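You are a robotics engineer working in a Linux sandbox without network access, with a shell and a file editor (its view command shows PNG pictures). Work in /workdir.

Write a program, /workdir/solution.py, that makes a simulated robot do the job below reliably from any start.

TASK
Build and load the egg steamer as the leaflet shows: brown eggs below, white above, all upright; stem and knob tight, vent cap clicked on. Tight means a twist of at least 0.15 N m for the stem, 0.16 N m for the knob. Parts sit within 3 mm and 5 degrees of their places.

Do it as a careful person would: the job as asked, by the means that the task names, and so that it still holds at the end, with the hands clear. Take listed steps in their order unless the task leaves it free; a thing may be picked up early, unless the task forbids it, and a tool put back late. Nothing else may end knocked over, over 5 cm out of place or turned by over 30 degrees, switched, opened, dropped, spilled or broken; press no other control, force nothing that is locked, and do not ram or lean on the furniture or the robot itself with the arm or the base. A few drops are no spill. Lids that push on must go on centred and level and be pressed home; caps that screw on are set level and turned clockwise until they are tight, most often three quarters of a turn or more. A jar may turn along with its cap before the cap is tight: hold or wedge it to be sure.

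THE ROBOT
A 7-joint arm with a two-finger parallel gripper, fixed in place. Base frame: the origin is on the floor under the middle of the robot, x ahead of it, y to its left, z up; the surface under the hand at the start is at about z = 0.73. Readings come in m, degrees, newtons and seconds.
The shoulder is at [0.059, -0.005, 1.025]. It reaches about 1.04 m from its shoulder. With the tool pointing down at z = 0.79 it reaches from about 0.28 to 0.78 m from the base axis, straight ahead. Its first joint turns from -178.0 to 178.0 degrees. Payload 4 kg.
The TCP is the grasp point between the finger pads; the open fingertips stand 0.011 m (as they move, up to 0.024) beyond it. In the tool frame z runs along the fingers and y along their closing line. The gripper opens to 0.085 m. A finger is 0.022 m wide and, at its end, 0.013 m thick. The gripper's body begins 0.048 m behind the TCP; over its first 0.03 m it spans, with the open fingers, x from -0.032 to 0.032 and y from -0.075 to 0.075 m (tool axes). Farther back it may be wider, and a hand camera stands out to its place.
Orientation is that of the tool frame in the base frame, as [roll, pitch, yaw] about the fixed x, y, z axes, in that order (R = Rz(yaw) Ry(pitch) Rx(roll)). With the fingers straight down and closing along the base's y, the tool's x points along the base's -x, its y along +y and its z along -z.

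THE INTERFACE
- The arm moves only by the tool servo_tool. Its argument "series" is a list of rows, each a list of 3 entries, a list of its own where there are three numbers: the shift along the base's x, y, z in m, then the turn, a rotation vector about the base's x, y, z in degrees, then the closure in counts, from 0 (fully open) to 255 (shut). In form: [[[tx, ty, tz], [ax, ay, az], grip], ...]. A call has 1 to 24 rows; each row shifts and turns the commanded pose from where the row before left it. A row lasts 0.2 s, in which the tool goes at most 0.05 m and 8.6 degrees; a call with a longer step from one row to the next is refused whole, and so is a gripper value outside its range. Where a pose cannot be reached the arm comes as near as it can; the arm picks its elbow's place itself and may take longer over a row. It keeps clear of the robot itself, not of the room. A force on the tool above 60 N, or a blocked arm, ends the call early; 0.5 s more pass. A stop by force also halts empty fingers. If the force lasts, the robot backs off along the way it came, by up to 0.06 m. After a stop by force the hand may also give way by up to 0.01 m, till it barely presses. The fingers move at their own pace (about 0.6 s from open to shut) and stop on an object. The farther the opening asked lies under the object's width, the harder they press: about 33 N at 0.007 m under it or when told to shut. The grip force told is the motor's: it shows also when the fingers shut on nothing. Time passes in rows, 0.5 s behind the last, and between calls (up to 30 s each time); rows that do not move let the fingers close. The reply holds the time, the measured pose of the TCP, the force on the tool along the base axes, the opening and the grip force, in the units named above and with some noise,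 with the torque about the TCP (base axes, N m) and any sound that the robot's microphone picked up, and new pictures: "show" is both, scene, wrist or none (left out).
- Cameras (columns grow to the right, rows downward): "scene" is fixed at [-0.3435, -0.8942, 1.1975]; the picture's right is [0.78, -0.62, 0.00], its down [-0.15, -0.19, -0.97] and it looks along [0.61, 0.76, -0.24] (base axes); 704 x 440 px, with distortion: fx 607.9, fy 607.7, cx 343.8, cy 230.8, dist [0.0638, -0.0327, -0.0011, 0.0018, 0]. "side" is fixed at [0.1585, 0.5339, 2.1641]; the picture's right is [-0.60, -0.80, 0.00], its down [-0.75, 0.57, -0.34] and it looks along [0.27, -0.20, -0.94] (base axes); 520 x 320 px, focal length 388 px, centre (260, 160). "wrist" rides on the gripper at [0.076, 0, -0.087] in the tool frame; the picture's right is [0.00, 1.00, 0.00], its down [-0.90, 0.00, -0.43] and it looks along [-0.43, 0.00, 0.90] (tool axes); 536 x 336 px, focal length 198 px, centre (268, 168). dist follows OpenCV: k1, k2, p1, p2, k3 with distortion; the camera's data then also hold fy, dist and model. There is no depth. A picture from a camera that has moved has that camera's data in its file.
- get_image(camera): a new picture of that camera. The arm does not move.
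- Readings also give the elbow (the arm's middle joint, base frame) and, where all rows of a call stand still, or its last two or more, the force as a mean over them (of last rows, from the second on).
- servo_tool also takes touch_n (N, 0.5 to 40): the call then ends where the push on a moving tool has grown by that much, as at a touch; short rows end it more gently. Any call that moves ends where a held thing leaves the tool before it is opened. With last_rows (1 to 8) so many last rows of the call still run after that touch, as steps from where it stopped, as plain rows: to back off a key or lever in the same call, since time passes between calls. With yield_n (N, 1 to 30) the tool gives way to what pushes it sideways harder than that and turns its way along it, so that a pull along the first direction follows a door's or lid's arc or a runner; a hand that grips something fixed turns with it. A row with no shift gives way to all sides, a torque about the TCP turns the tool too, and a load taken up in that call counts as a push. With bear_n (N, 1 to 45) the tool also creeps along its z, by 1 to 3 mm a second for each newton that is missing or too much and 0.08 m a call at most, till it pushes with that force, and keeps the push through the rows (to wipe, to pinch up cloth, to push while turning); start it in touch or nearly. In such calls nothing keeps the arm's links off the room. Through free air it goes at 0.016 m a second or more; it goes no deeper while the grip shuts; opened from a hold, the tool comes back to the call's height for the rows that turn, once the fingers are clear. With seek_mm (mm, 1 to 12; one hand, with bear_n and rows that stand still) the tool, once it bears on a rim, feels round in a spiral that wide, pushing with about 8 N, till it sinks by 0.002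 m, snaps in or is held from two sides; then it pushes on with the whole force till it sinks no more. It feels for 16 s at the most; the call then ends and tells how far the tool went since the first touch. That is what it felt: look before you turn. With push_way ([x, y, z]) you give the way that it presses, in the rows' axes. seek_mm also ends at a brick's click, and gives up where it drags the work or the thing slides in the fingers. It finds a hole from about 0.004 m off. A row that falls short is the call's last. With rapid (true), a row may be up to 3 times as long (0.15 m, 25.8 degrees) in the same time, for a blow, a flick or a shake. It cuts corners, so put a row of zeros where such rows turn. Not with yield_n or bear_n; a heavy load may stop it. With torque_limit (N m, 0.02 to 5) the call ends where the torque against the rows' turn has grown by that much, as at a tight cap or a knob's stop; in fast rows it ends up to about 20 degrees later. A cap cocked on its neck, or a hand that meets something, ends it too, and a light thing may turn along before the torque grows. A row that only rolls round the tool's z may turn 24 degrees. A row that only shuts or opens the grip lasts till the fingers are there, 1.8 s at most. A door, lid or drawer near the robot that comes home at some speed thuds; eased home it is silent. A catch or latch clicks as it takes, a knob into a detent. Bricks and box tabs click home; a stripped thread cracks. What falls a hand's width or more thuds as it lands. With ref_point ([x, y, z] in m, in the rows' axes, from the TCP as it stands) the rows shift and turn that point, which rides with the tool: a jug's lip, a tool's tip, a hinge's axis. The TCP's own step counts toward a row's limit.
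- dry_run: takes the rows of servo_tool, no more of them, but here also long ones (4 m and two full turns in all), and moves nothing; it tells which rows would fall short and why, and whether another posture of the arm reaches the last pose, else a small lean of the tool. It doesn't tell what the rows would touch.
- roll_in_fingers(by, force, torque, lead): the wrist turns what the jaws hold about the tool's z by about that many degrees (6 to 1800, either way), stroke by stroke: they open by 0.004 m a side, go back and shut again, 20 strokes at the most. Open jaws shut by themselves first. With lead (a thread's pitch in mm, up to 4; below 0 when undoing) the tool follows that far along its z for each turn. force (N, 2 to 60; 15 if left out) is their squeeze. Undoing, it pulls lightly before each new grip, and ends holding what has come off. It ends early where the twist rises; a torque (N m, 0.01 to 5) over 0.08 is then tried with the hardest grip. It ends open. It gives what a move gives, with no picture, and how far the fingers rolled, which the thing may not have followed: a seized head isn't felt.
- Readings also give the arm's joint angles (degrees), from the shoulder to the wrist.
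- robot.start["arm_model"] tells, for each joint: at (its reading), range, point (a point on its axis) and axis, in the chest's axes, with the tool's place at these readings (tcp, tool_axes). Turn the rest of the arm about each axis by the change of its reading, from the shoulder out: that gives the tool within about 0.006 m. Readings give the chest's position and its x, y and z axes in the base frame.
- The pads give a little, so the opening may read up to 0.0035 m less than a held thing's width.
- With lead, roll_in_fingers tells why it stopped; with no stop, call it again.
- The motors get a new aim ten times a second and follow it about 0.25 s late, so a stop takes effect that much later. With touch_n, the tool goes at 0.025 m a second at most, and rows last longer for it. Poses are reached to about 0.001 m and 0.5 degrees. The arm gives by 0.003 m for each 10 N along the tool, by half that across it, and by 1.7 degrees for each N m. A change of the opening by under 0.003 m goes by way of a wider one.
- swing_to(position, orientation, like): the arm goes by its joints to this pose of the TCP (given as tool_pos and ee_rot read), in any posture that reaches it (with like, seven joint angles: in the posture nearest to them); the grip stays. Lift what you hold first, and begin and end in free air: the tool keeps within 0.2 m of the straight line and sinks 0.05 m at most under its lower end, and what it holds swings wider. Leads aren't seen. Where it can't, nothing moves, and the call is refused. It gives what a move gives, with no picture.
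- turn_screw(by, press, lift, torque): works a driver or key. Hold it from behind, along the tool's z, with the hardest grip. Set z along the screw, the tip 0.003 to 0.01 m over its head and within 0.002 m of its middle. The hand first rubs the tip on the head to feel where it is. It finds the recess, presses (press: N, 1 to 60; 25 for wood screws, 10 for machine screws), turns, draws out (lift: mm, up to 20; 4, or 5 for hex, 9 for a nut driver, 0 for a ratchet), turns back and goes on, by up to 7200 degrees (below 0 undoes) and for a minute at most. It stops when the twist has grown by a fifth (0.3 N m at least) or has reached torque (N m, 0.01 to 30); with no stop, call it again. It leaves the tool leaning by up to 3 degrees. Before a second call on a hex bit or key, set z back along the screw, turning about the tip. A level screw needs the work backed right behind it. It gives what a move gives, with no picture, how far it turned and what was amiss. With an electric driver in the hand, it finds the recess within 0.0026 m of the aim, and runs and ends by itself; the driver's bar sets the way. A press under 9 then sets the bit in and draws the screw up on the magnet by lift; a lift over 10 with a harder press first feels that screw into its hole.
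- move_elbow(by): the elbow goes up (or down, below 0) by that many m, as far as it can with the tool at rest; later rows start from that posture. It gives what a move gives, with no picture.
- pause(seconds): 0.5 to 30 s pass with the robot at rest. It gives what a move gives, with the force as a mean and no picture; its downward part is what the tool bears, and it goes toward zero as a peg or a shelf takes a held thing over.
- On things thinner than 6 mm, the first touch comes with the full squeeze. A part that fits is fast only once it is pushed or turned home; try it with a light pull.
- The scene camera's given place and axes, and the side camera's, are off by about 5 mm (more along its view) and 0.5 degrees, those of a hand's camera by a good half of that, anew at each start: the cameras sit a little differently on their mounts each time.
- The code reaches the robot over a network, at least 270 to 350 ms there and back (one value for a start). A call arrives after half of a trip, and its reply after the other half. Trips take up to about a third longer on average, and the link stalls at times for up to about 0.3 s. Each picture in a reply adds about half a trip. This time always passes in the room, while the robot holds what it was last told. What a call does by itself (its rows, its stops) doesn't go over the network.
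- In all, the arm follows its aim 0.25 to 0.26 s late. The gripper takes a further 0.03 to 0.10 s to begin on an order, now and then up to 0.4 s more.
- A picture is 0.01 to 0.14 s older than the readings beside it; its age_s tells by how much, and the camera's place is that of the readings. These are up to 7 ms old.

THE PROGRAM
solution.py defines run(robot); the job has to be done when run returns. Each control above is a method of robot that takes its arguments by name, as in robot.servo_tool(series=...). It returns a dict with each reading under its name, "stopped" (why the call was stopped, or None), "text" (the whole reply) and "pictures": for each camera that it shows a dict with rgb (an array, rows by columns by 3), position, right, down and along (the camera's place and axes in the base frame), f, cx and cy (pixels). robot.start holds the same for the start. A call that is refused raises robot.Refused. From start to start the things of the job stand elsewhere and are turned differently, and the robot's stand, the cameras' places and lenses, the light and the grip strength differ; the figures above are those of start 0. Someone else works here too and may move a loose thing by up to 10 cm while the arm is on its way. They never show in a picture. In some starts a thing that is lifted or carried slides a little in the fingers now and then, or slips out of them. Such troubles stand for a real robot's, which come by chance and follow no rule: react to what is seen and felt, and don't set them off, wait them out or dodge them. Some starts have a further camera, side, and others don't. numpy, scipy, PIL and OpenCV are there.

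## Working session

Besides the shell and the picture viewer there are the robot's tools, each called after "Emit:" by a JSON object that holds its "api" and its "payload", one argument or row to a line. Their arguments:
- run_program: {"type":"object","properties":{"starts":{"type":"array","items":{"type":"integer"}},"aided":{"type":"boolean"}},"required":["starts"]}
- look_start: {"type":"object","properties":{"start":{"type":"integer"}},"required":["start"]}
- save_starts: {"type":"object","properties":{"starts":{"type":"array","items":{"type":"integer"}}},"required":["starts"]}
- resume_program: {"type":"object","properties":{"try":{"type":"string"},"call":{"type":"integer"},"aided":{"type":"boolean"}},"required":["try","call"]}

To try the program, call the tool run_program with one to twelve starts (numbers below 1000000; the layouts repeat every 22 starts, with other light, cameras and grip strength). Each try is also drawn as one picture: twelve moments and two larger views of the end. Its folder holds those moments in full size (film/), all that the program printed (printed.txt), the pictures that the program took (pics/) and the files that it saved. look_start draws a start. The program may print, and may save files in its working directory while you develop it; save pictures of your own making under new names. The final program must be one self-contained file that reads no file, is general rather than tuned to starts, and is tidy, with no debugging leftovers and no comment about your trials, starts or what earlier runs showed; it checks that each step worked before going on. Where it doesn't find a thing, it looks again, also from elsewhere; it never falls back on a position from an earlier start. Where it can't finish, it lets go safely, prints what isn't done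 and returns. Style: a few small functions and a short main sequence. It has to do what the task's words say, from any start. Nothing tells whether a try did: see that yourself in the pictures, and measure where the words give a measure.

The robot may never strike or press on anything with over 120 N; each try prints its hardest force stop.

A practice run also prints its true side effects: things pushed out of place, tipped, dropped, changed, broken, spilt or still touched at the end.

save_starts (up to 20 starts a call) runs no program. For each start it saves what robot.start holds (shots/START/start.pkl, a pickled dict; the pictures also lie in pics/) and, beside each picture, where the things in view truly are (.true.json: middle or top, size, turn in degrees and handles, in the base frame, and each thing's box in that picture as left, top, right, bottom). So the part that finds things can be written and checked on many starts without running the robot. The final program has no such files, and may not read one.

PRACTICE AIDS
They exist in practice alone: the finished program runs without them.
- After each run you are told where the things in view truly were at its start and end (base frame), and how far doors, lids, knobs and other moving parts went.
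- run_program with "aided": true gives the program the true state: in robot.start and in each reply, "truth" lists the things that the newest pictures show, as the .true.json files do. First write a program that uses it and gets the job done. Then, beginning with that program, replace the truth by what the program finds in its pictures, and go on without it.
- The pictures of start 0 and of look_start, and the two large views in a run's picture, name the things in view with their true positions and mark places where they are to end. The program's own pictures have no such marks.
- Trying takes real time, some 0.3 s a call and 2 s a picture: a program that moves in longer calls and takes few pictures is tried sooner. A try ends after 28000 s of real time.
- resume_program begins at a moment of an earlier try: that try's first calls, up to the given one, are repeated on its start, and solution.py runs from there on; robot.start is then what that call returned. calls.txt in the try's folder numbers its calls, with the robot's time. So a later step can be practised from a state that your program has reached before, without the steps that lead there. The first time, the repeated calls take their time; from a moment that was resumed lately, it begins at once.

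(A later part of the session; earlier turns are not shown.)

```bash
cd /workdir && for s in 46 48 49 50 51 58; do echo "=== $s"; awk '/=== step 11/{p=1} p' runs/022_start$s/trace.txt | sed 's/ q \[[^]]*\]//' | grep -E 'step|touch_n|bear|mean|fit conf|heard' | cut -c1-170 | sed -n '5,40p' | grep -v "w 0.0[45]... 0.[0-9] \['mean"; done
```

```text
=== 46
1488.4      #663 st 15 {'touch_n': 5} [0.6228, -0.1861, 0.8914] F [-0.4, -0.3, 0.9] Mz 0.0 w 0.0472 0.2 
1496.0      #667 st 1  [0.622, -0.1843, 0.8882] F [0.3, 0.6, 0.8] Mz 0.01 w 0.032 25.7 ['mean force: [-0.12, -0.26, 0.36]']
1508.0   fit confirm 1v 13t q 0.65 rack [0.5395 0.0808 0.8179] tilt 0.0@0 yaw -2.3 TRUE [0.539, 0.081, 0.828] yaw -93.0 tilt 0
1508.0   fit confirm 3v 13t q 0.66 rack [0.5396 0.0809 0.8179] tilt 0.0@0 yaw -2.3 TRUE [0.539, 0.081, 0.828] yaw -93.0 tilt 0
1516.5      #677 st 24 {'touch_n': 4} [0.5392, 0.0814, 0.9808] F [0.6, -0.3, -3.4] Mz -0.03 w 0.032 25.8 
1522.2      #678 st 24 {'touch_n': 4} [0.54, 0.0819, 0.9311] F [0.1, -0.3, -3.2] Mz 0.02 w 0.032 26.4 
1527.8      #679 st 14 {'touch_n': 4} [0.5402, 0.0815, 0.9102] F [0.5, 0.0, -1.6] Mz -0.02 w 0.032 26.2 ['stopped in row 14: TOUCH']
1531.4      #680 st 1  [0.539, 0.0809, 0.9105] F [0.7, 0.1, -0.1] Mz -0.05 w 0.0471 0.0 ['mean force: [-0.19, -0.2, -0.3]']
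1533.9 === step 12 vent cap after call 681
1549.8      #694 st 1  [0.3583, -0.229, 0.9628] F [0.2, 0.6, -0.1] Mz 0.03 w 0.0459 0.1 ['mean force: [0.35, -0.05, 0.14]']
1559.8   fit confirm 1v 1t q 0.83 vent cap [ 0.4408 -0.1244  0.731 ] tilt 0.0@0 yaw 0.0 TRUE [0.44, -0.124, 0.737] yaw 11.0 tilt 0
1559.8   fit confirm 3v 1t q 0.86 vent cap [ 0.4407 -0.1245  0.7308] tilt 0.0@0 yaw 0.0 TRUE [0.44, -0.124, 0.737] yaw 11.0 tilt 0
1559.8      #698 st 15 {'touch_n': 5} [0.4418, -0.1228, 0.7609] F [0.9, 0.1, -0.6] Mz 0.02 w 0.0459 0.0 
1565.4      #700 st 1  [0.4438, -0.1246, 0.7593] F [-0.3, 0.2, 0.2] Mz 0.02 w 0.0297 21.0 ['mean force: [0.01, -0.01, -0.2]']
1576.4   fit confirm 1v 1t q 0.91 dome [0.5404 0.081  0.7524] tilt 0.0@0 yaw 90.0 TRUE [0.54, 0.081, 0.832] yaw -33.0 tilt 0
1576.4   fit confirm 3v 1t q 0.90 dome [0.5403 0.0809 0.7524] tilt 0.0@0 yaw 90.0 TRUE [0.54, 0.081, 0.832] yaw -33.0 tilt 0
1580.2      #709 st 9 {'touch_n': 4} [0.5392, 0.0832, 0.9349] F [-0.9, 0.7, 0.6] Mz -0.01 w 0.0297 20.3 ['stopped in row 8: TOUCH']
1582.7      #710 st 1  [0.5392, 0.0832, 0.9349] F [-0.2, -0.7, -0.5] Mz 0.02 w 0.0459 0.0 ['mean force: [0.25, -0.13, 0.07]']
1585.4 === step 13 pressing the vent cap home after call 711
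1591.1      #714 st 1  [0.5412, 0.0807, 0.9761] F [-0.2, -0.9, -0.7] Mz -0.03 w 0.0 18.7 ['mean force: [-0.17, 0.06, 0.15]']
1596.8      #719 st 15 {'touch_n': 3} [0.5402, 0.081, 0.9447] F [-0.1, 0.2, 1.4] Mz 0.02 w 0.0 18.2 ['stopped in row 12: TOUCH']
1600.1      #720 st 8 {'bear_n': 22} [0.5406, 0.0811, 0.9431] F [-6.5, -1.4, 21.7] Mz 0.03 w 0.0 16.0 ['mean force: [-5.14, -0.52, 18.61]', 'heard: snap']
1604.0      #722 st 1  [0.5407, 0.0818, 0.9913] F [0.1, 0.3, -1.0] Mz 0.01 w 0.046 0.1 ['mean force: [0.22, -0.06, 0.08]']
1607.7   fit confirm 1v 2t q 0.66 vent cap [0.5401 0.0794 0.9059] tilt 0.0@0 yaw 89.7 TRUE [0.539, 0.079, 0.912] yaw 100.0 tilt 0
1607.7   fit confirm 1v 2t q 0.71 vent cap [0.5398 0.0793 0.9051] tilt 0.0@0 yaw 89.7 TRUE [0.539, 0.079, 0.912] yaw 100.0 tilt 0
1607.7      #726 st 15 {'touch_n': 5} [0.5384, 0.0776, 0.9338] F [0.0, 0.2, 0.1] Mz 0.03 w 0.046 0.1 
1613.2      #728 st 1  [0.5399, 0.0796, 0.932] F [-0.1, -0.1, 0.3] Mz 0.02 w 0.0298 20.1 ['mean force: [-0.68, 0.29, 0.55]']
1614.5      #729 st 8  [0.5399, 0.0796, 0.932] F [-0.2, 0.3, -0.4] Mz -0.03 w 0.0298 20.3 ['mean force: [0.04, -0.11, 0.07]']
1616.9      #730 st 7 {'touch_n': 8} [0.5394, 0.0792, 0.9333] F [-0.6, -0.7, -2.8] Mz -0.02 w 0.0298 20.1 
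1619.1      #731 st 8  [0.5396, 0.0792, 0.9334] F [-0.7, -0.7, -3.1] Mz -0.02 w 0.0298 20.6 ['mean force: [0.06, -0.07, -2.52]']
1621.6      #732 st 7 {'touch_n': 5} [0.5402, 0.0801, 0.9321] F [-1.0, 0.4, 4.4] Mz -0.02 w 0.0298 19.6 
1623.8      #733 st 1  [0.5401, 0.0802, 0.9301] F [-0.1, 0.3, 0.4] Mz -0.01 w 0.046 0.1 ['mean force: [-0.33, 0.05, 0.75]']
=== 48
1617.0      #715 st 15 {'touch_n': 5} [0.6886, -0.1761, 0.892] F [0.7, -0.5, 0.1] Mz 0.0 w 0.0471 0.0 
1628.2      #722 st 1  [0.6885, -0.1752, 0.8885] F [-1.0, 0.0, 0.0] Mz 0.01 w 0.0318 28.5 ['mean force: [0.24, -0.01, 0.09]']
1639.1   fit confirm 1v 13t q 0.70 rack [0.5194 0.0945 0.8174] tilt 0.0@0 yaw 92.4 TRUE [0.52, 0.094, 0.828] yaw 91.0 tilt 0
1639.1   fit confirm 3v 13t q 0.68 rack [0.5195 0.0943 0.8175] tilt 0.0@0 yaw 92.4 TRUE [0.52, 0.094, 0.828] yaw 91.0 tilt 0
1646.5      #731 st 24 {'touch_n': 4} [0.5184, 0.0932, 0.9795] F [1.1, -0.5, -2.7] Mz 0.03 w 0.0318 28.7 
1652.1      #732 st 24 {'touch_n': 4} [0.5181, 0.0936, 0.9314] F [-0.3, 0.1, -1.6] Mz 0.04 w 0.0318 27.6 
1657.8      #733 st 14 {'touch_n': 4} [0.5185, 0.0936, 0.9128] F [0.1, 0.2, -1.4] Mz -0.01 w 0.0318 28.6 ['stopped in row 12: TOUCH']
1661.0      #734 st 1  [0.5186, 0.0936, 0.913] F [0.2, 0.0, -1.0] Mz 0.01 w 0.0479 0.1 ['mean force: [-0.1, -0.1, -0.63]']
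1664.0 === step 12 vent cap after call 735
1680.8      #748 st 1  [0.3555, -0.2723, 0.9622] F [0.3, 0.2, -0.4] Mz 0.0 w 0.0456 0.0 ['mean force: [-0.2, 0.08, -0.16]']
1689.7   fit confirm 1v 1t q 0.83 vent cap [ 0.4486 -0.1776  0.7307] tilt 0.0@0 yaw 0.0 TRUE [0.448, -0.178, 0.737] yaw 175.0 tilt 0
1689.7   fit confirm 3v 1t q 0.84 vent cap [ 0.4481 -0.1776  0.7301] tilt 0.0@0 yaw 0.0 TRUE [0.448, -0.178, 0.737] yaw 175.0 tilt 0
1689.7      #752 st 15 {'touch_n': 5} [0.4529, -0.1772, 0.7611] F [-0.5, 0.3, -0.3] Mz 0.03 w 0.0456 0.0 
1695.2      #754 st 1  [0.4511, -0.1781, 0.7587] F [-0.7, 0.4, 0.4] Mz 0.02 w 0.0294 24.1 ['mean force: [-0.03, -0.28, -0.12]']
1706.9   fit confirm 1v 1t q 0.91 dome [0.5199 0.095  0.7519] tilt 0.0@0 yaw 91.9 TRUE [0.52, 0.095, 0.832] yaw -159.0 tilt 0
1706.9   fit confirm 3v 1t q 0.89 dome [0.52   0.0949 0.7518] tilt 0.0@0 yaw 91.9 TRUE [0.52, 0.095, 0.832] yaw -159.0 tilt 0
1712.0      #764 st 8 {'touch_n': 4} [0.5193, 0.0983, 0.9346] F [0.3, -0.3, -0.1] Mz 0.0 w 0.0294 24.0 ['stopped in row 7: TOUCH']
1714.4      #765 st 1  [0.5194, 0.0982, 0.9346] F [-0.5, 1.1, -0.3] Mz -0.03 w 0.0453 0.0 ['mean force: [0.17, -0.13, 0.18]']
1717.0 === step 13 pressing the vent cap home after call 766
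1722.7      #769 st 1  [0.5201, 0.0951, 0.9745] F [0.1, -0.4, -0.6] Mz 0.04 w 0.0 23.5 ['mean force: [-0.07, -0.1, -0.09]']
1726.4      #772 st 15 {'touch_n': 3} [0.5202, 0.0947, 0.9446] F [0.7, -0.7, 0.8] Mz 0.01 w 0.0 26.2 ['stopped in row 11: TOUCH']
1729.5      #773 st 8 {'bear_n': 22} [0.52, 0.0947, 0.9432] F [-5.2, -0.9, 21.8] Mz 0.01 w 0.0 26.2 ['mean force: [-4.89, -1.41, 18.59]', 'heard: snap']
1733.4      #775 st 1  [0.5201, 0.0952, 0.9909] F [0.7, 0.2, 0.6] Mz 0.01 w 0.0454 0.1 ['mean force: [-0.01, -0.05, 0.16]']
1737.2   fit confirm 1v 2t q 0.74 vent cap [0.5198 0.0954 0.9053] tilt 0.0@0 yaw 92.0 TRUE [0.519, 0.096, 0.912] yaw -93.0 tilt 0
1737.2   fit confirm 1v 2t q 0.75 vent cap [0.5194 0.0954 0.9045] tilt 0.0@0 yaw 92.0 TRUE [0.519, 0.096, 0.912] yaw -93.0 tilt 0
1737.2      #779 st 15 {'touch_n': 5} [0.5191, 0.0949, 0.9332] F [-0.5, -0.4, 0.9] Mz 0.0 w 0.0454 0.1 
1743.9      #782 st 1  [0.5196, 0.0956, 0.9315] F [0.4, 0.3, 0.7] Mz 0.01 w 0.0298 21.4 ['mean force: [-0.08, 0.14, 0.22]']
1745.8      #783 st 8  [0.5196, 0.0956, 0.9315] F [0.3, 0.4, 0.3] Mz 0.01 w 0.0298 21.2 ['mean force: [-0.19, 0.22, -0.04]']
1748.3      #784 st 7 {'touch_n': 8} [0.5195, 0.0955, 0.9329] F [-0.2, 0.2, -2.2] Mz 0.0 w 0.0298 21.6 
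1750.6      #785 st 8  [0.5195, 0.0955, 0.9331] F [0.7, 2.0, -3.0] Mz 0.0 w 0.0298 21.4 ['mean force: [0.11, 0.02, -2.59]']
1753.0      #786 st 8 {'touch_n': 5} [0.5199, 0.0957, 0.9314] F [-1.0, -0.3, 1.9] Mz 0.02 w 0.0298 21.3 
1755.5      #787 st 1  [0.5197, 0.0955, 0.9303] F [0.4, 0.5, 0.0] Mz -0.01 w 0.0465 0.0 ['mean force: [-0.07, -0.01, 0.37]']
=== 49
1548.1      #689 st 15 {'touch_n': 5} [0.5818, -0.1677, 0.8905] F [-0.4, 0.9, -0.1] Mz 0.01 w 0.0477 0.1 
1557.9      #695 st 1  [0.5826, -0.1676, 0.8875] F [0.2, -0.1, 0.6] Mz 0.02 w 0.0319 40.1 ['mean force: [-0.1, -0.17, 0.25]']
1570.1   fit confirm 1v 13t q 0.58 rack [0.4286 0.0909 0.8171] tilt 0.0@0 yaw -0.7 TRUE [0.429, 0.091, 0.828] yaw -1.0 tilt 0
1570.1   fit confirm 3v 13t q 0.56 rack [0.4286 0.0909 0.8171] tilt 0.0@0 yaw -0.7 TRUE [0.429, 0.091, 0.828] yaw -1.0 tilt 0
1577.5      #704 st 24 {'touch_n': 4} [0.4284, 0.0884, 0.9779] F [-0.1, -0.1, -2.4] Mz 0.05 w 0.0319 40.2 
1583.2      #705 st 24 {'touch_n': 4} [0.4283, 0.089, 0.9308] F [-0.7, 0.2, -1.5] Mz 0.0 w 0.0319 40.0 
1588.8      #706 st 14 {'touch_n': 4} [0.4286, 0.0883, 0.9097] F [0.6, -0.8, -2.3] Mz 0.01 w 0.0319 39.9 ['stopped in row 13: TOUCH']
1592.3      #707 st 1  [0.4282, 0.0877, 0.9097] F [0.2, 0.8, 0.3] Mz -0.01 w 0.047 0.1 ['mean force: [0.08, -0.26, -0.66]']
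1595.0 === step 12 vent cap after call 708
1614.4      #721 st 1  [0.3976, -0.3734, 0.9612] F [0.2, 0.5, -1.0] Mz 0.01 w 0.047 0.0 ['mean force: [0.04, -0.17, 0.2]']
1626.2   fit confirm 1v 1t q 0.65 vent cap [ 0.5039 -0.2957  0.7307] tilt 0.0@0 yaw 0.0 TRUE [0.504, -0.296, 0.737] yaw 31.0 tilt 0
1626.2   fit confirm 3v 1t q 0.72 vent cap [ 0.5039 -0.2957  0.7307] tilt 0.0@0 yaw 0.0 TRUE [0.504, -0.296, 0.737] yaw 31.0 tilt 0
1626.2      #725 st 15 {'touch_n': 5} [0.5018, -0.2973, 0.7618] F [0.0, 0.5, -0.1] Mz 0.01 w 0.0468 0.1 
1631.8      #727 st 1  [0.5042, -0.2959, 0.7577] F [-0.4, 0.0, 0.2] Mz 0.02 w 0.0297 36.0 ['mean force: [-0.03, 0.19, 0.0]']
1648.9   fit confirm 1v 1t q 0.95 dome [0.4283 0.0893 0.7514] tilt 0.0@0 yaw 89.4 TRUE [0.429, 0.089, 0.832] yaw 179.0 tilt 0
1648.9   fit confirm 3v 1t q 0.78 dome [0.4282 0.0892 0.7514] tilt 0.0@0 yaw 89.4 TRUE [0.429, 0.089, 0.832] yaw 179.0 tilt 0
1655.0      #739 st 8 {'touch_n': 4} [0.4277, 0.0894, 0.9333] F [-0.4, 0.3, -0.1] Mz -0.01 w 0.0297 36.0 ['stopped in row 6: TOUCH']
1657.1      #740 st 1  [0.4276, 0.0895, 0.9333] F [-0.4, 0.6, -0.5] Mz -0.01 w 0.0466 0.0 ['mean force: [-0.17, -0.09, 0.13]']
1659.9 === step 13 pressing the vent cap home after call 741
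1666.0      #744 st 1  [0.4288, 0.09, 0.9741] F [0.0, 0.2, -0.2] Mz -0.04 w 0.0 32.8 ['mean force: [0.12, 0.15, -0.02]']
1668.5      #746 st 15 {'touch_n': 3} [0.4282, 0.0881, 0.9446] F [0.4, -0.1, 0.1] Mz 0.0 w 0.0 32.9 ['stopped in row 9: TOUCH']
1671.2      #747 st 8 {'bear_n': 22} [0.4288, 0.0882, 0.9432] F [-4.4, -1.1, 21.4] Mz 0.0 w 0.0 31.3 ['mean force: [-4.49, -1.43, 19.04]', 'heard: snap']
1675.2      #749 st 1  [0.4283, 0.0879, 0.9924] F [0.0, -0.7, -0.6] Mz -0.03 w 0.0466 0.2 ['mean force: [0.09, 0.0, -0.13]']
1678.9   fit confirm 1v 2t q 0.72 vent cap [0.4279 0.0897 0.9049] tilt 0.0@0 yaw -150.6 TRUE [0.428, 0.089, 0.912] yaw -120.0 tilt 0
1678.9   fit confirm 1v 2t q 0.74 vent cap [0.4277 0.0897 0.9042] tilt 0.0@0 yaw -150.6 TRUE [0.428, 0.089, 0.912] yaw -120.0 tilt 0
1678.9      #753 st 15 {'touch_n': 5} [0.4282, 0.0896, 0.9335] F [0.6, -0.2, 0.0] Mz 0.04 w 0.0466 0.0 
1684.6      #755 st 1  [0.4277, 0.0897, 0.9307] F [-0.2, 0.6, 0.1] Mz 0.01 w 0.0295 40.1 ['mean force: [0.27, -0.2, -0.09]']
1686.5      #756 st 8  [0.4277, 0.0897, 0.9307] F [-0.1, 0.3, -0.6] Mz 0.0 w 0.0295 40.4 ['mean force: [0.07, 0.05, -0.09]']
1689.0      #757 st 7 {'touch_n': 8} [0.4274, 0.0899, 0.9336] F [-0.5, -0.2, -2.8] Mz 0.0 w 0.0295 39.6 
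1692.0      #758 st 8  [0.4273, 0.0899, 0.9333] F [-0.3, 0.1, -2.6] Mz -0.01 w 0.0295 39.8 ['mean force: [-0.02, -0.13, -2.72]']
1694.5      #759 st 10 {'touch_n': 5} [0.4271, 0.0896, 0.9306] F [-0.1, 0.0, 2.4] Mz -0.01 w 0.0295 40.1 
1697.3      #760 st 1  [0.427, 0.0899, 0.9283] F [0.8, 0.4, 0.7] Mz 0.03 w 0.0454 0.0 ['mean force: [-0.1, -0.25, 0.28]']
=== 50
1666.6      #748 st 15 {'touch_n': 5} [0.6882, -0.154, 0.8908] F [0.3, 0.1, -0.7] Mz -0.01 w 0.0476 0.0 
1679.5      #757 st 1  [0.6882, -0.1539, 0.888] F [0.4, 0.2, 0.2] Mz 0.01 w 0.0316 39.4 ['mean force: [0.06, 0.2, 0.34]']
1692.3   fit confirm 1v 13t q 0.69 rack [0.4734 0.1118 0.8172] tilt 0.0@0 yaw -86.7 TRUE [0.473, 0.112, 0.828] yaw -175.0 tilt 0
1692.3   fit confirm 3v 13t q 0.69 rack [0.4734 0.1118 0.8172] tilt 0.0@0 yaw -86.7 TRUE [0.473, 0.112, 0.828] yaw -175.0 tilt 0
1700.6      #768 st 24 {'touch_n': 4} [0.4728, 0.1121, 0.9778] F [0.4, 0.5, -2.4] Mz 0.01 w 0.0316 39.8 
1706.2      #769 st 24 {'touch_n': 4} [0.4725, 0.1116, 0.9301] F [-0.6, -0.4, -3.1] Mz 0.01 w 0.0316 38.6 
1711.8      #770 st 14 {'touch_n': 4} [0.4732, 0.112, 0.9103] F [-0.1, 1.0, -2.7] Mz 0.0 w 0.0316 39.6 ['stopped in row 13: TOUCH']
1715.2      #771 st 1  [0.4732, 0.112, 0.9104] F [0.8, 0.1, 0.0] Mz -0.03 w 0.048 0.2 ['mean force: [-0.03, -0.14, -0.41]']
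1717.7 === step 12 vent cap after call 772
1735.9      #785 st 1  [0.362, -0.2768, 0.9614] F [-0.7, -0.1, -0.4] Mz -0.01 w 0.0459 0.1 ['mean force: [0.1, 0.08, -0.23]']
1746.2   fit confirm 1v 1t q 0.87 vent cap [ 0.4559 -0.1829  0.7308] tilt 0.0@0 yaw 0.0 TRUE [0.455, -0.183, 0.737] yaw 129.0 tilt 0
1746.2   fit confirm 3v 1t q 0.86 vent cap [ 0.4555 -0.1829  0.7303] tilt 0.0@0 yaw 0.0 TRUE [0.455, -0.183, 0.737] yaw 129.0 tilt 0
1746.2      #789 st 15 {'touch_n': 5} [0.4585, -0.1833, 0.7628] F [0.2, 0.7, -1.0] Mz 0.01 w 0.0459 0.1 
1752.8      #792 st 1  [0.4585, -0.1829, 0.7587] F [0.4, 0.4, 0.3] Mz 0.02 w 0.03 31.6 ['mean force: [-0.04, -0.21, -0.19]']
1764.3   fit confirm 1v 1t q 0.87 dome [0.4734 0.1118 0.7518] tilt 0.0@0 yaw 95.9 TRUE [0.473, 0.112, 0.832] yaw 178.0 tilt 0
1764.3   fit confirm 3v 1t q 0.85 dome [0.4733 0.1118 0.7518] tilt 0.0@0 yaw 95.9 TRUE [0.473, 0.112, 0.832] yaw 178.0 tilt 0
1767.1      #800 st 8 {'touch_n': 4} [0.4721, 0.1148, 0.9345] F [0.1, 0.7, 1.5] Mz 0.01 w 0.03 31.8 ['stopped in row 7: TOUCH']
1769.5      #801 st 1  [0.472, 0.1148, 0.9344] F [0.1, 0.2, -0.5] Mz 0.0 w 0.0458 0.1 ['mean force: [0.18, 0.17, 0.27]']
1772.1 === step 13 pressing the vent cap home after call 802
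1777.8      #805 st 1  [0.4737, 0.112, 0.9741] F [0.5, -0.2, 1.0] Mz -0.02 w 0.0 29.1 ['mean force: [-0.06, 0.03, 0.2]']
1781.2      #808 st 14 {'touch_n': 3} [0.473, 0.1119, 0.9447] F [-0.5, -0.4, 1.2] Mz -0.02 w 0.0 28.7 ['heard: snap', 'stopped in row 12: TOUCH']
1784.4      #809 st 8 {'bear_n': 22} [0.473, 0.1119, 0.9445] F [-5.8, -1.9, 21.4] Mz -0.04 w 0.0 29.7 ['mean force: [-5.37, -1.19, 19.42]']
1788.2      #811 st 1  [0.4727, 0.1118, 0.9924] F [-0.5, 0.4, -0.3] Mz 0.01 w 0.0455 0.0 ['mean force: [0.01, -0.08, -0.02]']
1791.8   fit confirm 1v 2t q 0.77 vent cap [0.4729 0.1111 0.9053] tilt 0.0@0 yaw 95.5 TRUE [0.473, 0.112, 0.913] yaw -135.0 tilt 0
1791.8   fit confirm 1v 2t q 0.75 vent cap [0.473  0.1111 0.9054] tilt 0.0@0 yaw 95.5 TRUE [0.473, 0.112, 0.913] yaw -135.0 tilt 0
1791.8      #815 st 15 {'touch_n': 5} [0.4732, 0.1111, 0.9366] F [-0.1, -0.2, 0.1] Mz -0.03 w 0.0455 0.1 
1797.4      #817 st 1  [0.4731, 0.1112, 0.9317] F [-0.3, 0.0, 0.4] Mz 0.04 w 0.0294 31.6 ['mean force: [-0.11, -0.07, 0.15]']
1798.6      #818 st 8  [0.4731, 0.1112, 0.9317] F [-0.4, 0.2, -0.5] Mz 0.02 w 0.0294 30.9 ['mean force: [0.04, -0.28, -0.09]']
1801.0      #819 st 7 {'touch_n': 8} [0.4738, 0.1118, 0.9344] F [-0.2, -0.1, -2.4] Mz -0.01 w 0.0294 30.8 
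1803.2      #820 st 8  [0.4737, 0.1118, 0.9342] F [-1.0, -0.6, -2.1] Mz 0.01 w 0.0294 31.3 ['mean force: [0.02, 0.05, -2.63]']
1805.7      #821 st 10 {'touch_n': 5} [0.4728, 0.111, 0.9319] F [-0.9, -0.2, 2.4] Mz 0.0 w 0.0294 31.7 
1808.6      #822 st 1  [0.4727, 0.111, 0.9297] F [0.3, 0.5, 0.5] Mz 0.02 w 0.0464 0.0 ['mean force: [0.02, -0.17, 0.64]']
=== 51
1608.3      #710 st 15 {'touch_n': 5} [0.6166, -0.1526, 0.8912] F [-0.1, 0.6, -0.1] Mz 0.0 w 0.0475 0.1 
1613.9      #712 st 1  [0.6168, -0.1531, 0.8881] F [1.0, 0.4, 0.3] Mz -0.01 w 0.0316 29.6 ['mean force: [-0.3, -0.21, 0.14]']
1631.1   fit confirm 1v 13t q 0.62 rack [0.4583 0.1086 0.8166] tilt 0.0@0 yaw -92.3 TRUE [0.458, 0.108, 0.828] yaw 178.0 tilt 0
1631.1   fit confirm 3v 13t q 0.64 rack [0.4583 0.1085 0.8166] tilt 0.0@0 yaw -92.3 TRUE [0.458, 0.108, 0.828] yaw 178.0 tilt 0
1640.9      #724 st 24 {'touch_n': 4} [0.4592, 0.1106, 0.9785] F [0.0, -0.4, -2.7] Mz 0.02 w 0.0316 29.6 
1646.6      #725 st 24 {'touch_n': 4} [0.4592, 0.111, 0.9308] F [-0.2, 0.2, -4.1] Mz -0.01 w 0.0316 29.4 
1652.3      #726 st 14 {'touch_n': 4} [0.4593, 0.1112, 0.9102] F [-0.5, -0.1, -2.4] Mz 0.0 w 0.0316 29.9 ['stopped in row 13: TOUCH']
1655.7      #727 st 1  [0.4595, 0.1112, 0.9104] F [-0.8, 0.5, 0.8] Mz 0.0 w 0.0473 0.1 ['mean force: [0.04, -0.12, -0.41]']
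1658.3 === step 12 vent cap after call 728
1676.3      #741 st 1  [0.3301, -0.1815, 0.9616] F [-0.2, -0.1, 0.1] Mz 0.01 w 0.0463 0.1 ['mean force: [-0.23, -0.09, -0.07]']
1685.1   fit confirm 1v 1t q 0.81 vent cap [ 0.3986 -0.068   0.73  ] tilt 0.0@0 yaw 0.0 TRUE [0.398, -0.068, 0.737] yaw -163.0 tilt 0
1685.1   fit confirm 3v 1t q 0.85 vent cap [ 0.3982 -0.0681  0.7295] tilt 0.0@0 yaw 0.0 TRUE [0.398, -0.068, 0.737] yaw -163.0 tilt 0
1685.1      #745 st 14 {'touch_n': 5} [0.4008, -0.068, 0.7611] F [-0.1, 0.6, -0.1] Mz -0.04 w 0.0463 0.0 
1692.8      #749 st 1  [0.4015, -0.0684, 0.7585] F [-0.6, -0.5, -0.3] Mz 0.01 w 0.0297 23.1 ['mean force: [-0.24, -0.09, -0.57]']
1704.1   fit confirm 1v 1t q 0.92 dome [0.4587 0.1088 0.7513] tilt 0.0@0 yaw 132.3 TRUE [0.458, 0.109, 0.832] yaw -31.0 tilt 0
1704.1   fit confirm 3v 1t q 0.84 dome [0.4586 0.1087 0.7512] tilt 0.0@0 yaw 132.3 TRUE [0.458, 0.109, 0.832] yaw -31.0 tilt 0
1709.3      #759 st 8 {'touch_n': 4} [0.4592, 0.1118, 0.9341] F [-0.2, 0.4, 1.4] Mz 0.02 w 0.0297 23.4 ['stopped in row 7: TOUCH']
1711.7      #760 st 1  [0.4592, 0.1118, 0.934] F [-0.6, -0.4, -0.2] Mz -0.01 w 0.0457 0.0 ['mean force: [-0.02, 0.16, -0.16]']
1714.2 === step 13 pressing the vent cap home after call 761
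1719.2      #764 st 1  [0.4589, 0.1082, 0.9739] F [0.8, -0.5, -0.6] Mz 0.01 w 0.0001 18.6 ['mean force: [-0.2, -0.28, 0.08]']
1722.7      #767 st 14 {'touch_n': 3} [0.4581, 0.1084, 0.9448] F [-0.1, -0.3, 0.5] Mz 0.01 w 0.0001 18.9 ['stopped in row 10: TOUCH']
1725.5      #768 st 8 {'bear_n': 22} [0.4582, 0.108, 0.9433] F [-5.5, -1.0, 22.2] Mz -0.02 w 0.0001 19.9 ['mean force: [-4.69, -1.31, 19.04]', 'heard: snap']
1729.5      #770 st 1  [0.4581, 0.1086, 0.9925] F [-0.7, -0.2, 0.3] Mz 0.01 w 0.0456 0.1 ['mean force: [0.0, -0.22, 0.14]']
1733.5   fit confirm 1v 2t q 0.69 vent cap [0.4592 0.1089 0.9047] tilt 0.0@0 yaw 87.1 TRUE [0.459, 0.109, 0.912] yaw -76.0 tilt 0
1733.5   fit confirm 1v 2t q 0.68 vent cap [0.459  0.1088 0.9042] tilt 0.0@0 yaw 87.1 TRUE [0.459, 0.109, 0.912] yaw -76.0 tilt 0
1733.5      #774 st 15 {'touch_n': 5} [0.461, 0.1083, 0.9335] F [-0.5, -0.3, 0.4] Mz -0.01 w 0.0456 0.0 
1739.2      #776 st 1  [0.4591, 0.1087, 0.9308] F [-0.3, 0.1, 0.9] Mz -0.02 w 0.0298 23.4 ['mean force: [0.27, -0.32, -0.05]']
1740.6      #777 st 8  [0.4591, 0.1087, 0.9308] F [-0.5, 0.3, 0.3] Mz 0.02 w 0.0298 23.7 ['mean force: [-0.16, 0.04, -0.01]']
1743.1      #778 st 7 {'touch_n': 8} [0.4586, 0.1091, 0.9329] F [0.3, -0.9, -2.3] Mz 0.0 w 0.0298 23.6 
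1745.5      #779 st 8  [0.4586, 0.1091, 0.933] F [-0.4, 0.5, -2.4] Mz -0.01 w 0.0298 23.5 ['mean force: [0.1, 0.0, -2.66]']
1748.0      #780 st 9 {'touch_n': 5} [0.459, 0.1093, 0.9308] F [0.0, -0.4, 2.7] Mz -0.01 w 0.0298 23.7 
1750.6      #781 st 1  [0.4595, 0.1096, 0.9296] F [0.0, 0.5, -0.8] Mz -0.03 w 0.046 0.0 ['mean force: [-0.37, 0.0, 0.76]']
=== 58
1689.0      #767 st 15 {'touch_n': 5} [0.2357, -0.6249, 0.8914] F [-0.1, 0.6, 0.0] Mz 0.02 w 0.0472 0.0 
1695.4      #770 st 1  [0.2346, -0.624, 0.8875] F [-0.7, -0.3, 0.8] Mz -0.02 w 0.0319 21.2 ['mean force: [0.29, -0.42, 0.57]']
1704.4   fit confirm 1v 13t q 0.63 rack [ 0.2923 -0.311   0.8169] tilt 0.0@0 yaw -138.6 TRUE [0.293, -0.311, 0.828] yaw -49.0 tilt 0
1704.4   fit confirm 3v 13t q 0.62 rack [ 0.2922 -0.311   0.8169] tilt 0.0@0 yaw -138.7 TRUE [0.293, -0.311, 0.828] yaw -49.0 tilt 0
1713.6      #780 st 24 {'touch_n': 4} [0.2905, -0.3089, 0.9804] F [-0.6, -0.4, -2.4] Mz 0.01 w 0.0319 21.7 
1719.3      #781 st 24 {'touch_n': 4} [0.2903, -0.309, 0.9318] F [0.4, 0.7, -2.3] Mz 0.01 w 0.0319 21.6 
1724.9      #782 st 14 {'touch_n': 4} [0.2906, -0.3102, 0.9097] F [-0.3, 0.3, -2.3] Mz 0.01 w 0.0319 21.3 ['stopped in row 14: TOUCH']
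1728.5      #783 st 1  [0.2907, -0.3103, 0.9098] F [-0.9, 0.0, 0.1] Mz -0.01 w 0.0474 0.0 ['mean force: [0.2, -0.05, -0.45]']
1730.9 === step 12 vent cap after call 784
1748.1      #797 st 1  [-0.1266, -0.4253, 0.9614] F [0.2, -0.8, -0.1] Mz 0.04 w 0.0462 0.1 ['mean force: [-0.25, 0.13, 0.11]']
1762.2   fit confirm 1v 1t q 0.84 vent cap [-0.008  -0.4876  0.7291] tilt 0.0@0 yaw 0.0 TRUE [-0.008, -0.488, 0.737] yaw -93.0 tilt 0
1762.2   fit confirm 3v 1t q 0.80 vent cap [-0.0085 -0.4876  0.7294] tilt 0.0@0 yaw 0.0 TRUE [-0.008, -0.488, 0.737] yaw -93.0 tilt 0
1762.2      #802 st 14 {'touch_n': 5} [-0.0076, -0.4879, 0.7598] F [0.1, -0.5, 0.3] Mz -0.02 w 0.0462 0.0 
1768.5      #805 st 1  [-0.0086, -0.4872, 0.756] F [0.7, 0.0, 0.2] Mz -0.01 w 0.0298 21.1 ['mean force: [0.11, 0.03, -0.17]']
1777.3   fit confirm 1v 1t q 0.90 dome [ 0.2925 -0.311   0.7512] tilt 0.0@0 yaw 71.1 TRUE [0.293, -0.311, 0.832] yaw -77.0 tilt 0
1777.3   fit confirm 3v 1t q 0.80 dome [ 0.2922 -0.3113  0.7513] tilt 0.0@0 yaw 71.1 TRUE [0.293, -0.311, 0.832] yaw -77.0 tilt 0
1785.2      #817 st 9 {'touch_n': 4} [0.2915, -0.3115, 0.9317] F [-0.4, 0.6, 0.4] Mz -0.04 w 0.0298 21.3 ['stopped in row 7: TOUCH']
1787.4      #818 st 1  [0.2914, -0.3115, 0.9317] F [-0.1, 0.5, 0.2] Mz 0.0 w 0.0459 0.2 ['mean force: [0.29, -0.04, 0.14]']
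1790.1 === step 13 pressing the vent cap home after call 819
1796.0      #822 st 1  [0.2922, -0.3108, 0.974] F [-0.1, -0.1, 0.3] Mz -0.04 w 0.0 21.9 ['mean force: [-0.21, 0.17, -0.07]']
1799.2      #825 st 15 {'touch_n': 3} [0.2924, -0.3105, 0.9445] F [-0.1, 0.2, 1.0] Mz 0.0 w 0.0 17.1 ['stopped in row 11: TOUCH']
1802.2      #826 st 8 {'bear_n': 22} [0.293, -0.3106, 0.9431] F [-3.4, 4.1, 21.2] Mz -0.01 w 0.0 17.0 ['mean force: [-3.12, 3.39, 19.23]', 'heard: snap']
1806.3      #828 st 1  [0.2926, -0.3117, 0.9938] F [0.2, -0.5, -0.4] Mz 0.0 w 0.0455 0.1 ['mean force: [-0.3, 0.09, 0.15]']
1810.0   fit confirm 1v 2t q 0.61 vent cap [ 0.2917 -0.3121  0.9048] tilt 0.0@0 yaw 40.7 TRUE [0.292, -0.311, 0.912] yaw -52.0 tilt 0
1810.0   fit confirm 1v 2t q 0.70 vent cap [ 0.2914 -0.3118  0.9034] tilt 0.0@0 yaw 40.7 TRUE [0.292, -0.311, 0.912] yaw -52.0 tilt 0
1810.0      #832 st 15 {'touch_n': 5} [0.2911, -0.3101, 0.9323] F [-0.5, 0.7, -0.1] Mz -0.01 w 0.0455 0.1 
1820.6      #839 st 1  [0.2926, -0.3122, 0.9308] F [0.7, 1.4, 2.5] Mz 0.02 w 0.0299 18.1 ['mean force: [0.12, 0.39, 1.36]']
1821.8      #840 st 8  [0.2925, -0.3122, 0.9308] F [0.8, -0.9, 2.2] Mz -0.03 w 0.0299 18.2 ['mean force: [0.52, 0.28, 2.63]']
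1824.2      #841 st 7 {'touch_n': 8} [0.2913, -0.311, 0.931] F [0.4, 0.1, -3.1] Mz -0.02 w 0.0299 18.7 
1826.5      #842 st 8  [0.2914, -0.3111, 0.9315] F [0.2, 1.1, -3.1] Mz 0.0 w 0.0299 18.1 ['mean force: [0.06, 0.21, -2.75]']
1828.8      #843 st 7 {'touch_n': 5} [0.2923, -0.3124, 0.931] F [-1.2, 0.2, 1.9] Mz 0.02 w 0.0299 18.6 
1831.1      #844 st 1  [0.2933, -0.312, 0.9297] F [-0.5, -0.3, 0.0] Mz 0.03 w 0.0464 0.0 ['mean force: [0.11, 0.04, 0.51]']
```

```bash
cd /workdir && for r in 010 011 012; do echo "== $r"; ls runs/${r}_start18 | head -20 | tr '\n' ' '; echo; tail -45 runs/${r}_start18/printed.txt | cut -c1-230; done
```

```text
== 010
calls.txt film film.png log.pkl pics printed.txt solution.py 
 t 57.9 [0.4876, 0.1297, 0.9916] e [0. 0. 0.] F [-0.5, 0.6, -0.1] M [-0.01, 0.02, 0.01] w 0.0853 0.0 q [ 10  22 -10  90   4  68 -21] ['mean force: [-0.11, 0.13, -0.29]']
   exact [np.float64(2.3), np.float64(0.9)]
cap t 70.4 [0.4715, -0.1418, 0.7572] e [ 0.3  1.5 -1.8] F [-0.6, -0.4, -0.6] M [-0.02, 0.0, 0.01] w 0.0299 32.6 q [-20  42  -1 109   2  30  18] ['mean force: [-0.06, 0.12, -0.26]']
    [([0.472, -0.142, 0.738], 0)]
    [([0.473, -0.142, 0.967], 0)]
 t 73.9 [0.4726, -0.1417, 0.981] e [0.6 0.3 1. ] F [0.0, -0.5, 0.5] M [0.02, 0.05, 0.0] w 0.0295 32.5 q [-20  21  -2  93   1  66  18] 
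   exact [np.float64(1.1), np.float64(1.0)]
    [([0.49, 0.131, 0.93], 0)]
 t 80.7 [0.4892, 0.1308, 0.944] e [ 1.8  1.6 -0.2] F [-0.7, 0.5, 0.8] M [0.01, -0.01, -0.01] w 0.0295 32.8 q [ 12  25  -7  95   4  61 -20] 
touch t 84.4 [0.4884, 0.1289, 0.9271] e [0. 0. 0.] F [-0.1, 0.1, 0.4] M [-0.02, -0.02, -0.02] w 0.0295 32.7 q [ 12  26  -7  97   4  58 -20] ["stopped in row 12: the force on the tool changed by as much as was asked; the commanded 
    [([0.489, 0.129, 0.832], 0), ([0.489, 0.129, 0.913], 0)]
8 t 86.6 [0.4886, 0.1291, 0.927] e [ 0.2  0.2 -0.1] F [-2.5, -0.1, 6.5] M [0.02, 0.06, -0.01] w 0.0295 32.8 q [ 12  26  -7  97   4  58 -20] ['mean force: [-2.06, -0.53, 7.26]']
14 t 88.5 [0.4886, 0.1291, 0.9269] e [ 0.2  0.2 -0.2] F [-4.0, -1.0, 12.1] M [-0.05, 0.11, 0.01] w 0.0295 32.5 q [ 12  26  -7  97   4  58 -20] ['mean force: [-3.37, -1.13, 12.82]']
20 t 90.3 [0.4886, 0.1291, 0.9269] e [ 0.2  0.2 -0.2] F [-5.1, -1.4, 18.8] M [-0.07, 0.16, -0.05] w 0.0295 33.5 q [ 12  26  -7  97   4  57 -20] ['mean force: [-5.24, -1.76, 18.99]']
28 t 92.2 [0.4886, 0.1291, 0.9268] e [ 0.2  0.2 -0.3] F [-7.5, -2.4, 27.3] M [-0.06, 0.18, 0.01] w 0.0295 33.1 q [ 12  26  -7  97   4  57 -20] ['mean force: [-7.12, -2.45, 26.68]']
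    [([0.489, 0.129, 0.832], 0), ([0.489, 0.129, 0.913], 0)]
    [([0.489, 0.129, 0.832], 0), ([0.489, 0.129, 0.913], 0)]
FAIL t 104.7 [0.5022, 0.3714, 0.7746] e [ 4.2 -1.5  7.2] F [1.9, -0.3, 7.2] M [-0.02, -0.01, 0.01] w 0.0593 0.0 q [ 36  53  -7  77   7  51 -45] 
Traceback (most recent call last):
  File "solution.py", line 84, in run
    E=np.array([0.5,0.372,0.765]);a.grip=cnt(0.06);a.go(E+[0,0,0.08]);a.exact(E+[0,0,0.006],n=2);a.pic('ategg')
                                                                      ~~~~~~~^^^^^^^^^^^^^^^^^^^
  File "solution.py", line 57, in exact
    s.go(s.aim[0]+e*0.7)
    ~~~~^^^^^^^^^^^^^^^^
  File "solution.py", line 50, in go
    s.say('FAIL');s.save();raise RuntimeError('move')
                           ^^^^^^^^^^^^^^^^^^^^^^^^^^
RuntimeError: move
== 011
calls.txt film film.png log.pkl pics printed.txt solution.py 
 t 94.5 [0.4869, 0.1296, 0.9711] e [0. 0. 0.] F [0.4, -0.9, -0.1] M [-0.02, -0.02, 0.0] w 0.0503 0.0 q [ 12  23  -7  92   3  65 -20] ['mean force: [0.19, 0.06, -0.05]']
   exact [np.float64(0.6)]
touch t 100.2 [0.4886, 0.129, 0.9433] e [0. 0. 0.] F [-1.1, 0.4, 0.4] M [-0.03, -0.01, 0.08] w 0.0001 25.9 q [ 12  25  -7  95   3  61 -19] ["stopped in row 7: the force on the tool changed by as much as was asked; the commanded po
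8 t 102.1 [0.4891, 0.1294, 0.9432] e [ 0.5  0.4 -0.1] F [-2.8, -0.9, 7.9] M [-0.01, 0.02, 0.0] w 0.0001 22.7 q [ 12  25  -7  95   3  61 -20] ['mean force: [-1.94, -0.81, 7.32]']
14 t 103.9 [0.4891, 0.1294, 0.9432] e [ 0.5  0.4 -0.1] F [-4.3, -0.9, 12.3] M [-0.01, 0.08, 0.04] w 0.0001 23.2 q [ 12  25  -7  95   3  61 -20] ['mean force: [-3.51, -1.07, 13.15]']
20 t 105.8 [0.4891, 0.1294, 0.9431] e [ 0.5  0.4 -0.2] F [-5.3, -2.2, 20.0] M [-0.04, 0.15, -0.02] w 0.0001 23.0 q [ 12  25  -7  95   3  60 -20] ['mean force: [-4.83, -1.94, 19.3]']
28 t 107.6 [0.4891, 0.1294, 0.9431] e [ 0.5  0.4 -0.2] F [-6.4, -2.7, 27.5] M [-0.07, 0.23, 0.02] w 0.0001 23.3 q [ 12  25  -7  95   3  60 -20] ['mean force: [-6.46, -2.55, 26.73]']
38 t 109.5 [0.4892, 0.1294, 0.943] e [ 0.6  0.4 -0.3] F [-9.4, -2.9, 36.9] M [-0.08, 0.36, 0.0] w 0.0001 22.9 q [ 12  25  -7  95   3  60 -20] ['mean force: [-8.86, -3.22, 36.35]']
    [([0.488, 0.13, 0.832], 0), ([0.488, 0.13, 0.912], 0)]
   exact [np.float64(2.1), np.float64(0.4)]
0.041 0.0426 4.5 0, 1.0, 0.0], [0.0, 0.0, 1.0]]
0.039 0.0426 14.2 .0, 0.0], [-0.0001, 0.0, 1.0]]
0.0 0.0426 31.5 .0, 0.0], [-0.0001, 0.0, 1.0]]
up t 127.1 [0.4992, 0.3732, 0.8127] e [-0.8  1.2 -2.3] F [0.3, 0.0, 0.0] M [-0.02, 0.02, 0.02] w 0.0426 31.6 q [ 32  50 -15  75  14  56  -5] ['mean force: [-0.08, -0.3, -0.49]']
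    [([0.5, 0.374, 0.805], 1)]
down t 133.6 [0.4997, 0.3719, 0.7725] e [0. 0. 0.] F [0.0, -0.1, 0.4] M [-0.01, 0.0, 0.0] w 0.0426 30.9 q [ 33  54 -14  77  14  52  -6] ["stopped in row 24: the force on the tool changed by as much as was asked; the commanded pose
    [([0.5, 0.373, 0.765], 1)]
== 012
calls.txt film film.png log.pkl pics printed.txt solution.py 
 t 94.5 [0.4869, 0.1296, 0.9711] e [0. 0. 0.] F [0.4, -0.9, -0.1] M [-0.02, -0.02, 0.0] w 0.0503 0.0 q [ 12  23  -7  92   3  65 -20] ['mean force: [0.19, 0.06, -0.05]']
   exact [np.float64(1.4), np.float64(1.5)]
grip t 101.1 [0.4889, 0.1304, 0.9321] e [ 0.7 -0.2  1.4] F [0.7, -0.6, 1.1] M [0.05, -0.02, -0.02] w 0.0298 13.6 q [ 12  26  -7  96   4  59 -20] ['mean force: [0.03, -0.12, 0.18]']
pull t 103.8 [0.4888, 0.1306, 0.9352] e [ 0.6 -0.   0.5] F [0.2, -0.3, -0.4] M [0.0, -0.02, 0.02] w 0.0298 14.1 q [ 12  25  -7  96   4  59 -20] ['mean force: [-0.12, -0.29, -0.03]', 'heard: pop']
    [([0.487, 0.13, 0.832], 0), ([0.488, 0.131, 0.915], 0)]
    [([0.487, 0.13, 0.832], 0), ([0.488, 0.131, 0.913], 0)]
   exact [np.float64(0.7)]
0.9474 0.5 []
0.9461 -0.6 []
0.9451 -1.0 []
0.9452 0.4 []
0.9445 1.3 []
0.9445 1.8 []
0.9445 3.1 []
0.9443 4.2 []
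0.9442 6.0 []
0.9442 8.4 []
0.9441 10.2 []
0.9433 8.8 ['heard: snap']
0.9433 8.4 []
0.9433 9.1 []
    [([0.488, 0.13, 0.832], 0), ([0.488, 0.13, 0.912], 0)]
   exact [np.float64(2.0), np.float64(0.8)]
grip t 141.8 [0.489, 0.129, 0.9316] e [ 0.9 -0.4  1.3] F [-0.6, 0.8, -0.4] M [-0.01, 0.0, -0.01] w 0.0301 12.9 q [ 12  26  -7  96   4  59 -20] ['mean force: [0.01, 0.46, 0.43]']
pull t 144.4 [0.4891, 0.1291, 0.9339] e [ 1.  -0.3 -0.4] F [-0.6, -0.3, -3.7] M [0.0, -0.02, -0.02] w 0.0301 12.8 q [ 12  26  -7  96   4  59 -20] ['mean force: [0.11, 0.15, -1.94]']
    [([0.487, 0.129, 0.834], 0), ([0.487, 0.129, 0.914], 0)]
    [([0.487, 0.13, 0.832], 0), ([0.487, 0.13, 0.912], 0)]
```

```bash
cd /workdir && awk '/=== step 12/{p=1} p' runs/022_start50/trace.txt | sed 's/ q \[[^]]*\]//' | cut -c1-200 | sed -n '22,70p'; ls runs/022_start50; tail -5 runs/022_start50/calls.txt
```

```text
1744.4      #787 st 5  [0.4589, -0.1829, 0.8186] F [0.8, 0.2, 0.3] Mz 0.0 w 0.0459 0.0 
1746.2    pic 164 reach
1746.2   fit confirm 1v 1t q 0.87 vent cap [ 0.4559 -0.1829  0.7308] tilt 0.0@0 yaw 0.0 TRUE [0.455, -0.183, 0.737] yaw 129.0 tilt 0
1746.2   fit confirm 3v 1t q 0.86 vent cap [ 0.4555 -0.1829  0.7303] tilt 0.0@0 yaw 0.0 TRUE [0.455, -0.183, 0.737] yaw 129.0 tilt 0
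1746.2      #789 st 15 {'touch_n': 5} [0.4585, -0.1833, 0.7628] F [0.2, 0.7, -1.0] Mz 0.01 w 0.0459 0.1 
1750.7      #790 st 1  [0.4595, -0.1821, 0.758] F [-0.1, -0.6, 0.2] Mz -0.03 w 0.0459 0.0 
1751.7      #791 st 1  [0.4585, -0.183, 0.7588] F [-0.8, -0.4, 1.0] Mz 0.02 w 0.0459 0.0 
1752.8      #792 st 1  [0.4585, -0.1829, 0.7587] F [0.4, 0.4, 0.3] Mz 0.02 w 0.03 31.6 ['mean force: [-0.04, -0.21, -0.19]']
1754.0      #793 st 2  [0.4586, -0.1833, 0.8176] F [-0.1, 0.8, -0.1] Mz 0.03 w 0.03 31.5 
1755.3   place heading 80 tilt 10 1.0 seat [0.4733 0.1118 0.9053]
1755.3      #794 st 24  [0.4908, 0.0642, 0.987] F [0.4, -0.2, 0.7] Mz 0.04 w 0.03 31.1 
1761.0      #795 st 7  [0.4725, 0.1185, 0.9881] F [0.1, 0.5, -0.9] Mz -0.03 w 0.03 31.9 
1763.3      #796 st 1  [0.4729, 0.1144, 0.969] F [1.2, 0.5, 0.4] Mz -0.03 w 0.03 31.8 
1764.3    pic 165 set_on
1764.3   held check_hold vent cap [0.4732 0.1114 0.9406] tilt 0.1@6 yaw 95.6
1764.3   fit check_hold 1v 1t q 0.94 vent cap [0.4735 0.1109 0.9405] tilt 0.2@31 yaw 95.6 TRUE [0.473, 0.111, 0.948] yaw -135.0 tilt 0
1764.3   fit confirm 1v 1t q 0.87 dome [0.4734 0.1118 0.7518] tilt 0.0@0 yaw 95.9 TRUE [0.473, 0.112, 0.832] yaw 178.0 tilt 0
1764.3   fit confirm 3v 1t q 0.85 dome [0.4733 0.1118 0.7518] tilt 0.0@0 yaw 95.9 TRUE [0.473, 0.112, 0.832] yaw 178.0 tilt 0
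1764.3      #798 st 1  [0.4729, 0.1156, 0.9463] F [-0.8, 0.5, -1.3] Mz 0.0 w 0.03 31.6 
1766.0      #799 st 1  [0.4725, 0.1149, 0.9434] F [-0.2, -0.7, -0.8] Mz -0.01 w 0.03 31.4 
1767.1      #800 st 8 {'touch_n': 4} [0.4721, 0.1148, 0.9345] F [0.1, 0.7, 1.5] Mz 0.01 w 0.03 31.8 ['stopped in row 7: TOUCH']
1769.5   held release vent cap [0.4729 0.1113 0.906 ] tilt 0.3@144 yaw 95.5
1769.5      #801 st 1  [0.472, 0.1148, 0.9344] F [0.1, 0.2, -0.5] Mz 0.0 w 0.0458 0.1 ['mean force: [0.18, 0.17, 0.27]']
1770.7      #802 st 2  [0.4716, 0.1154, 0.9941] F [-0.2, 0.0, -0.5] Mz 0.01 w 0.0458 0.1 
1772.1 === step 13 pressing the vent cap home after call 802
1772.1      #803 st 19  [0.4733, 0.1113, 0.9749] F [0.1, 0.6, -0.4] Mz 0.01 w 0.0458 0.0 
1776.8      #804 st 1  [0.4734, 0.1113, 0.975] F [0.2, -0.1, 0.2] Mz 0.0 w 0.0458 0.1 
1777.8      #805 st 1  [0.4737, 0.112, 0.9741] F [0.5, -0.2, 1.0] Mz -0.02 w 0.0 29.1 ['mean force: [-0.06, 0.03, 0.2]']
1779.2      #806 st 1  [0.4733, 0.1113, 0.9521] F [-0.1, 0.7, 0.4] Mz 0.01 w 0.0 29.1 
1780.2      #807 st 1  [0.4733, 0.1114, 0.9525] F [-0.5, -0.5, -0.4] Mz -0.01 w 0.0 28.5 
1781.2      #808 st 14 {'touch_n': 3} [0.473, 0.1119, 0.9447] F [-0.5, -0.4, 1.2] Mz -0.02 w 0.0 28.7 ['heard: snap', 'stopped in row 12: TOUCH']
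1784.4      #809 st 8 {'bear_n': 22} [0.473, 0.1119, 0.9445] F [-5.8, -1.9, 21.4] Mz -0.04 w 0.0 29.7 ['mean force: [-5.37, -1.19, 19.42]']
1786.8      #810 st 2  [0.4726, 0.1119, 0.9927] F [-0.1, 0.4, 0.2] Mz 0.0 w 0.0 28.2 
1788.2 > reach vent cap
1788.2      #811 st 1  [0.4727, 0.1118, 0.9924] F [-0.5, 0.4, -0.3] Mz 0.01 w 0.0455 0.0 ['mean force: [0.01, -0.08, -0.02]']
1789.6      #812 st 2  [0.4738, 0.112, 0.9927] F [0.6, -0.1, 0.8] Mz 0.01 w 0.0455 0.1 
1790.8      #813 st 1  [0.4737, 0.1117, 0.9914] F [0.1, -0.3, 0.0] Mz 0.0 w 0.0455 0.0 
1791.8    pic 166 reach
1791.8   fit confirm 1v 2t q 0.77 vent cap [0.4729 0.1111 0.9053] tilt 0.0@0 yaw 95.5 TRUE [0.473, 0.112, 0.913] yaw -135.0 tilt 0
1791.8   fit confirm 1v 2t q 0.75 vent cap [0.473  0.1111 0.9054] tilt 0.0@0 yaw 95.5 TRUE [0.473, 0.112, 0.913] yaw -135.0 tilt 0
1791.8      #815 st 15 {'touch_n': 5} [0.4732, 0.1111, 0.9366] F [-0.1, -0.2, 0.1] Mz -0.03 w 0.0455 0.1 
1796.4      #816 st 1  [0.473, 0.1111, 0.9315] F [0.4, -0.2, -0.8] Mz -0.02 w 0.0455 0.0 
1797.4      #817 st 1  [0.4731, 0.1112, 0.9317] F [-0.3, 0.0, 0.4] Mz 0.04 w 0.0294 31.6 ['mean force: [-0.11, -0.07, 0.15]']
1798.6      #818 st 8  [0.4731, 0.1112, 0.9317] F [-0.4, 0.2, -0.5] Mz 0.02 w 0.0294 30.9 ['mean force: [0.04, -0.28, -0.09]']
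1801.0      #819 st 7 {'touch_n': 8} [0.4738, 0.1118, 0.9344] F [-0.2, -0.1, -2.4] Mz -0.01 w 0.0294 30.8 
1803.2      #820 st 8  [0.4737, 0.1118, 0.9342] F [-1.0, -0.6, -2.1] Mz 0.01 w 0.0294 31.3 ['mean force: [0.02, 0.05, -2.63]']
1805.7      #821 st 10 {'touch_n': 5} [0.4728, 0.111, 0.9319] F [-0.9, -0.2, 2.4] Mz 0.0 w 0.0294 31.7 
1808.6      #822 st 1  [0.4727, 0.111, 0.9297] F [0.3, 0.5, 0.5] Mz 0.02 w 0.0464 0.0 ['mean force: [0.02, -0.17, 0.64]']
1809.8      #823 st 3  [0.4721, 0.1106, 0.9903] F [-0.2, 0.2, -0.5] Mz 0.02 w 0.0464 0.1 
calls.txt
film
film.png
log.pkl
pics
printed.txt
solution.py
states.pkl
trace.txt
819 1803.2 s servo_tool
820 1805.7 s servo_tool
821 1808.6 s servo_tool
822 1809.8 s servo_tool
823 1811.2 s servo_tool
```

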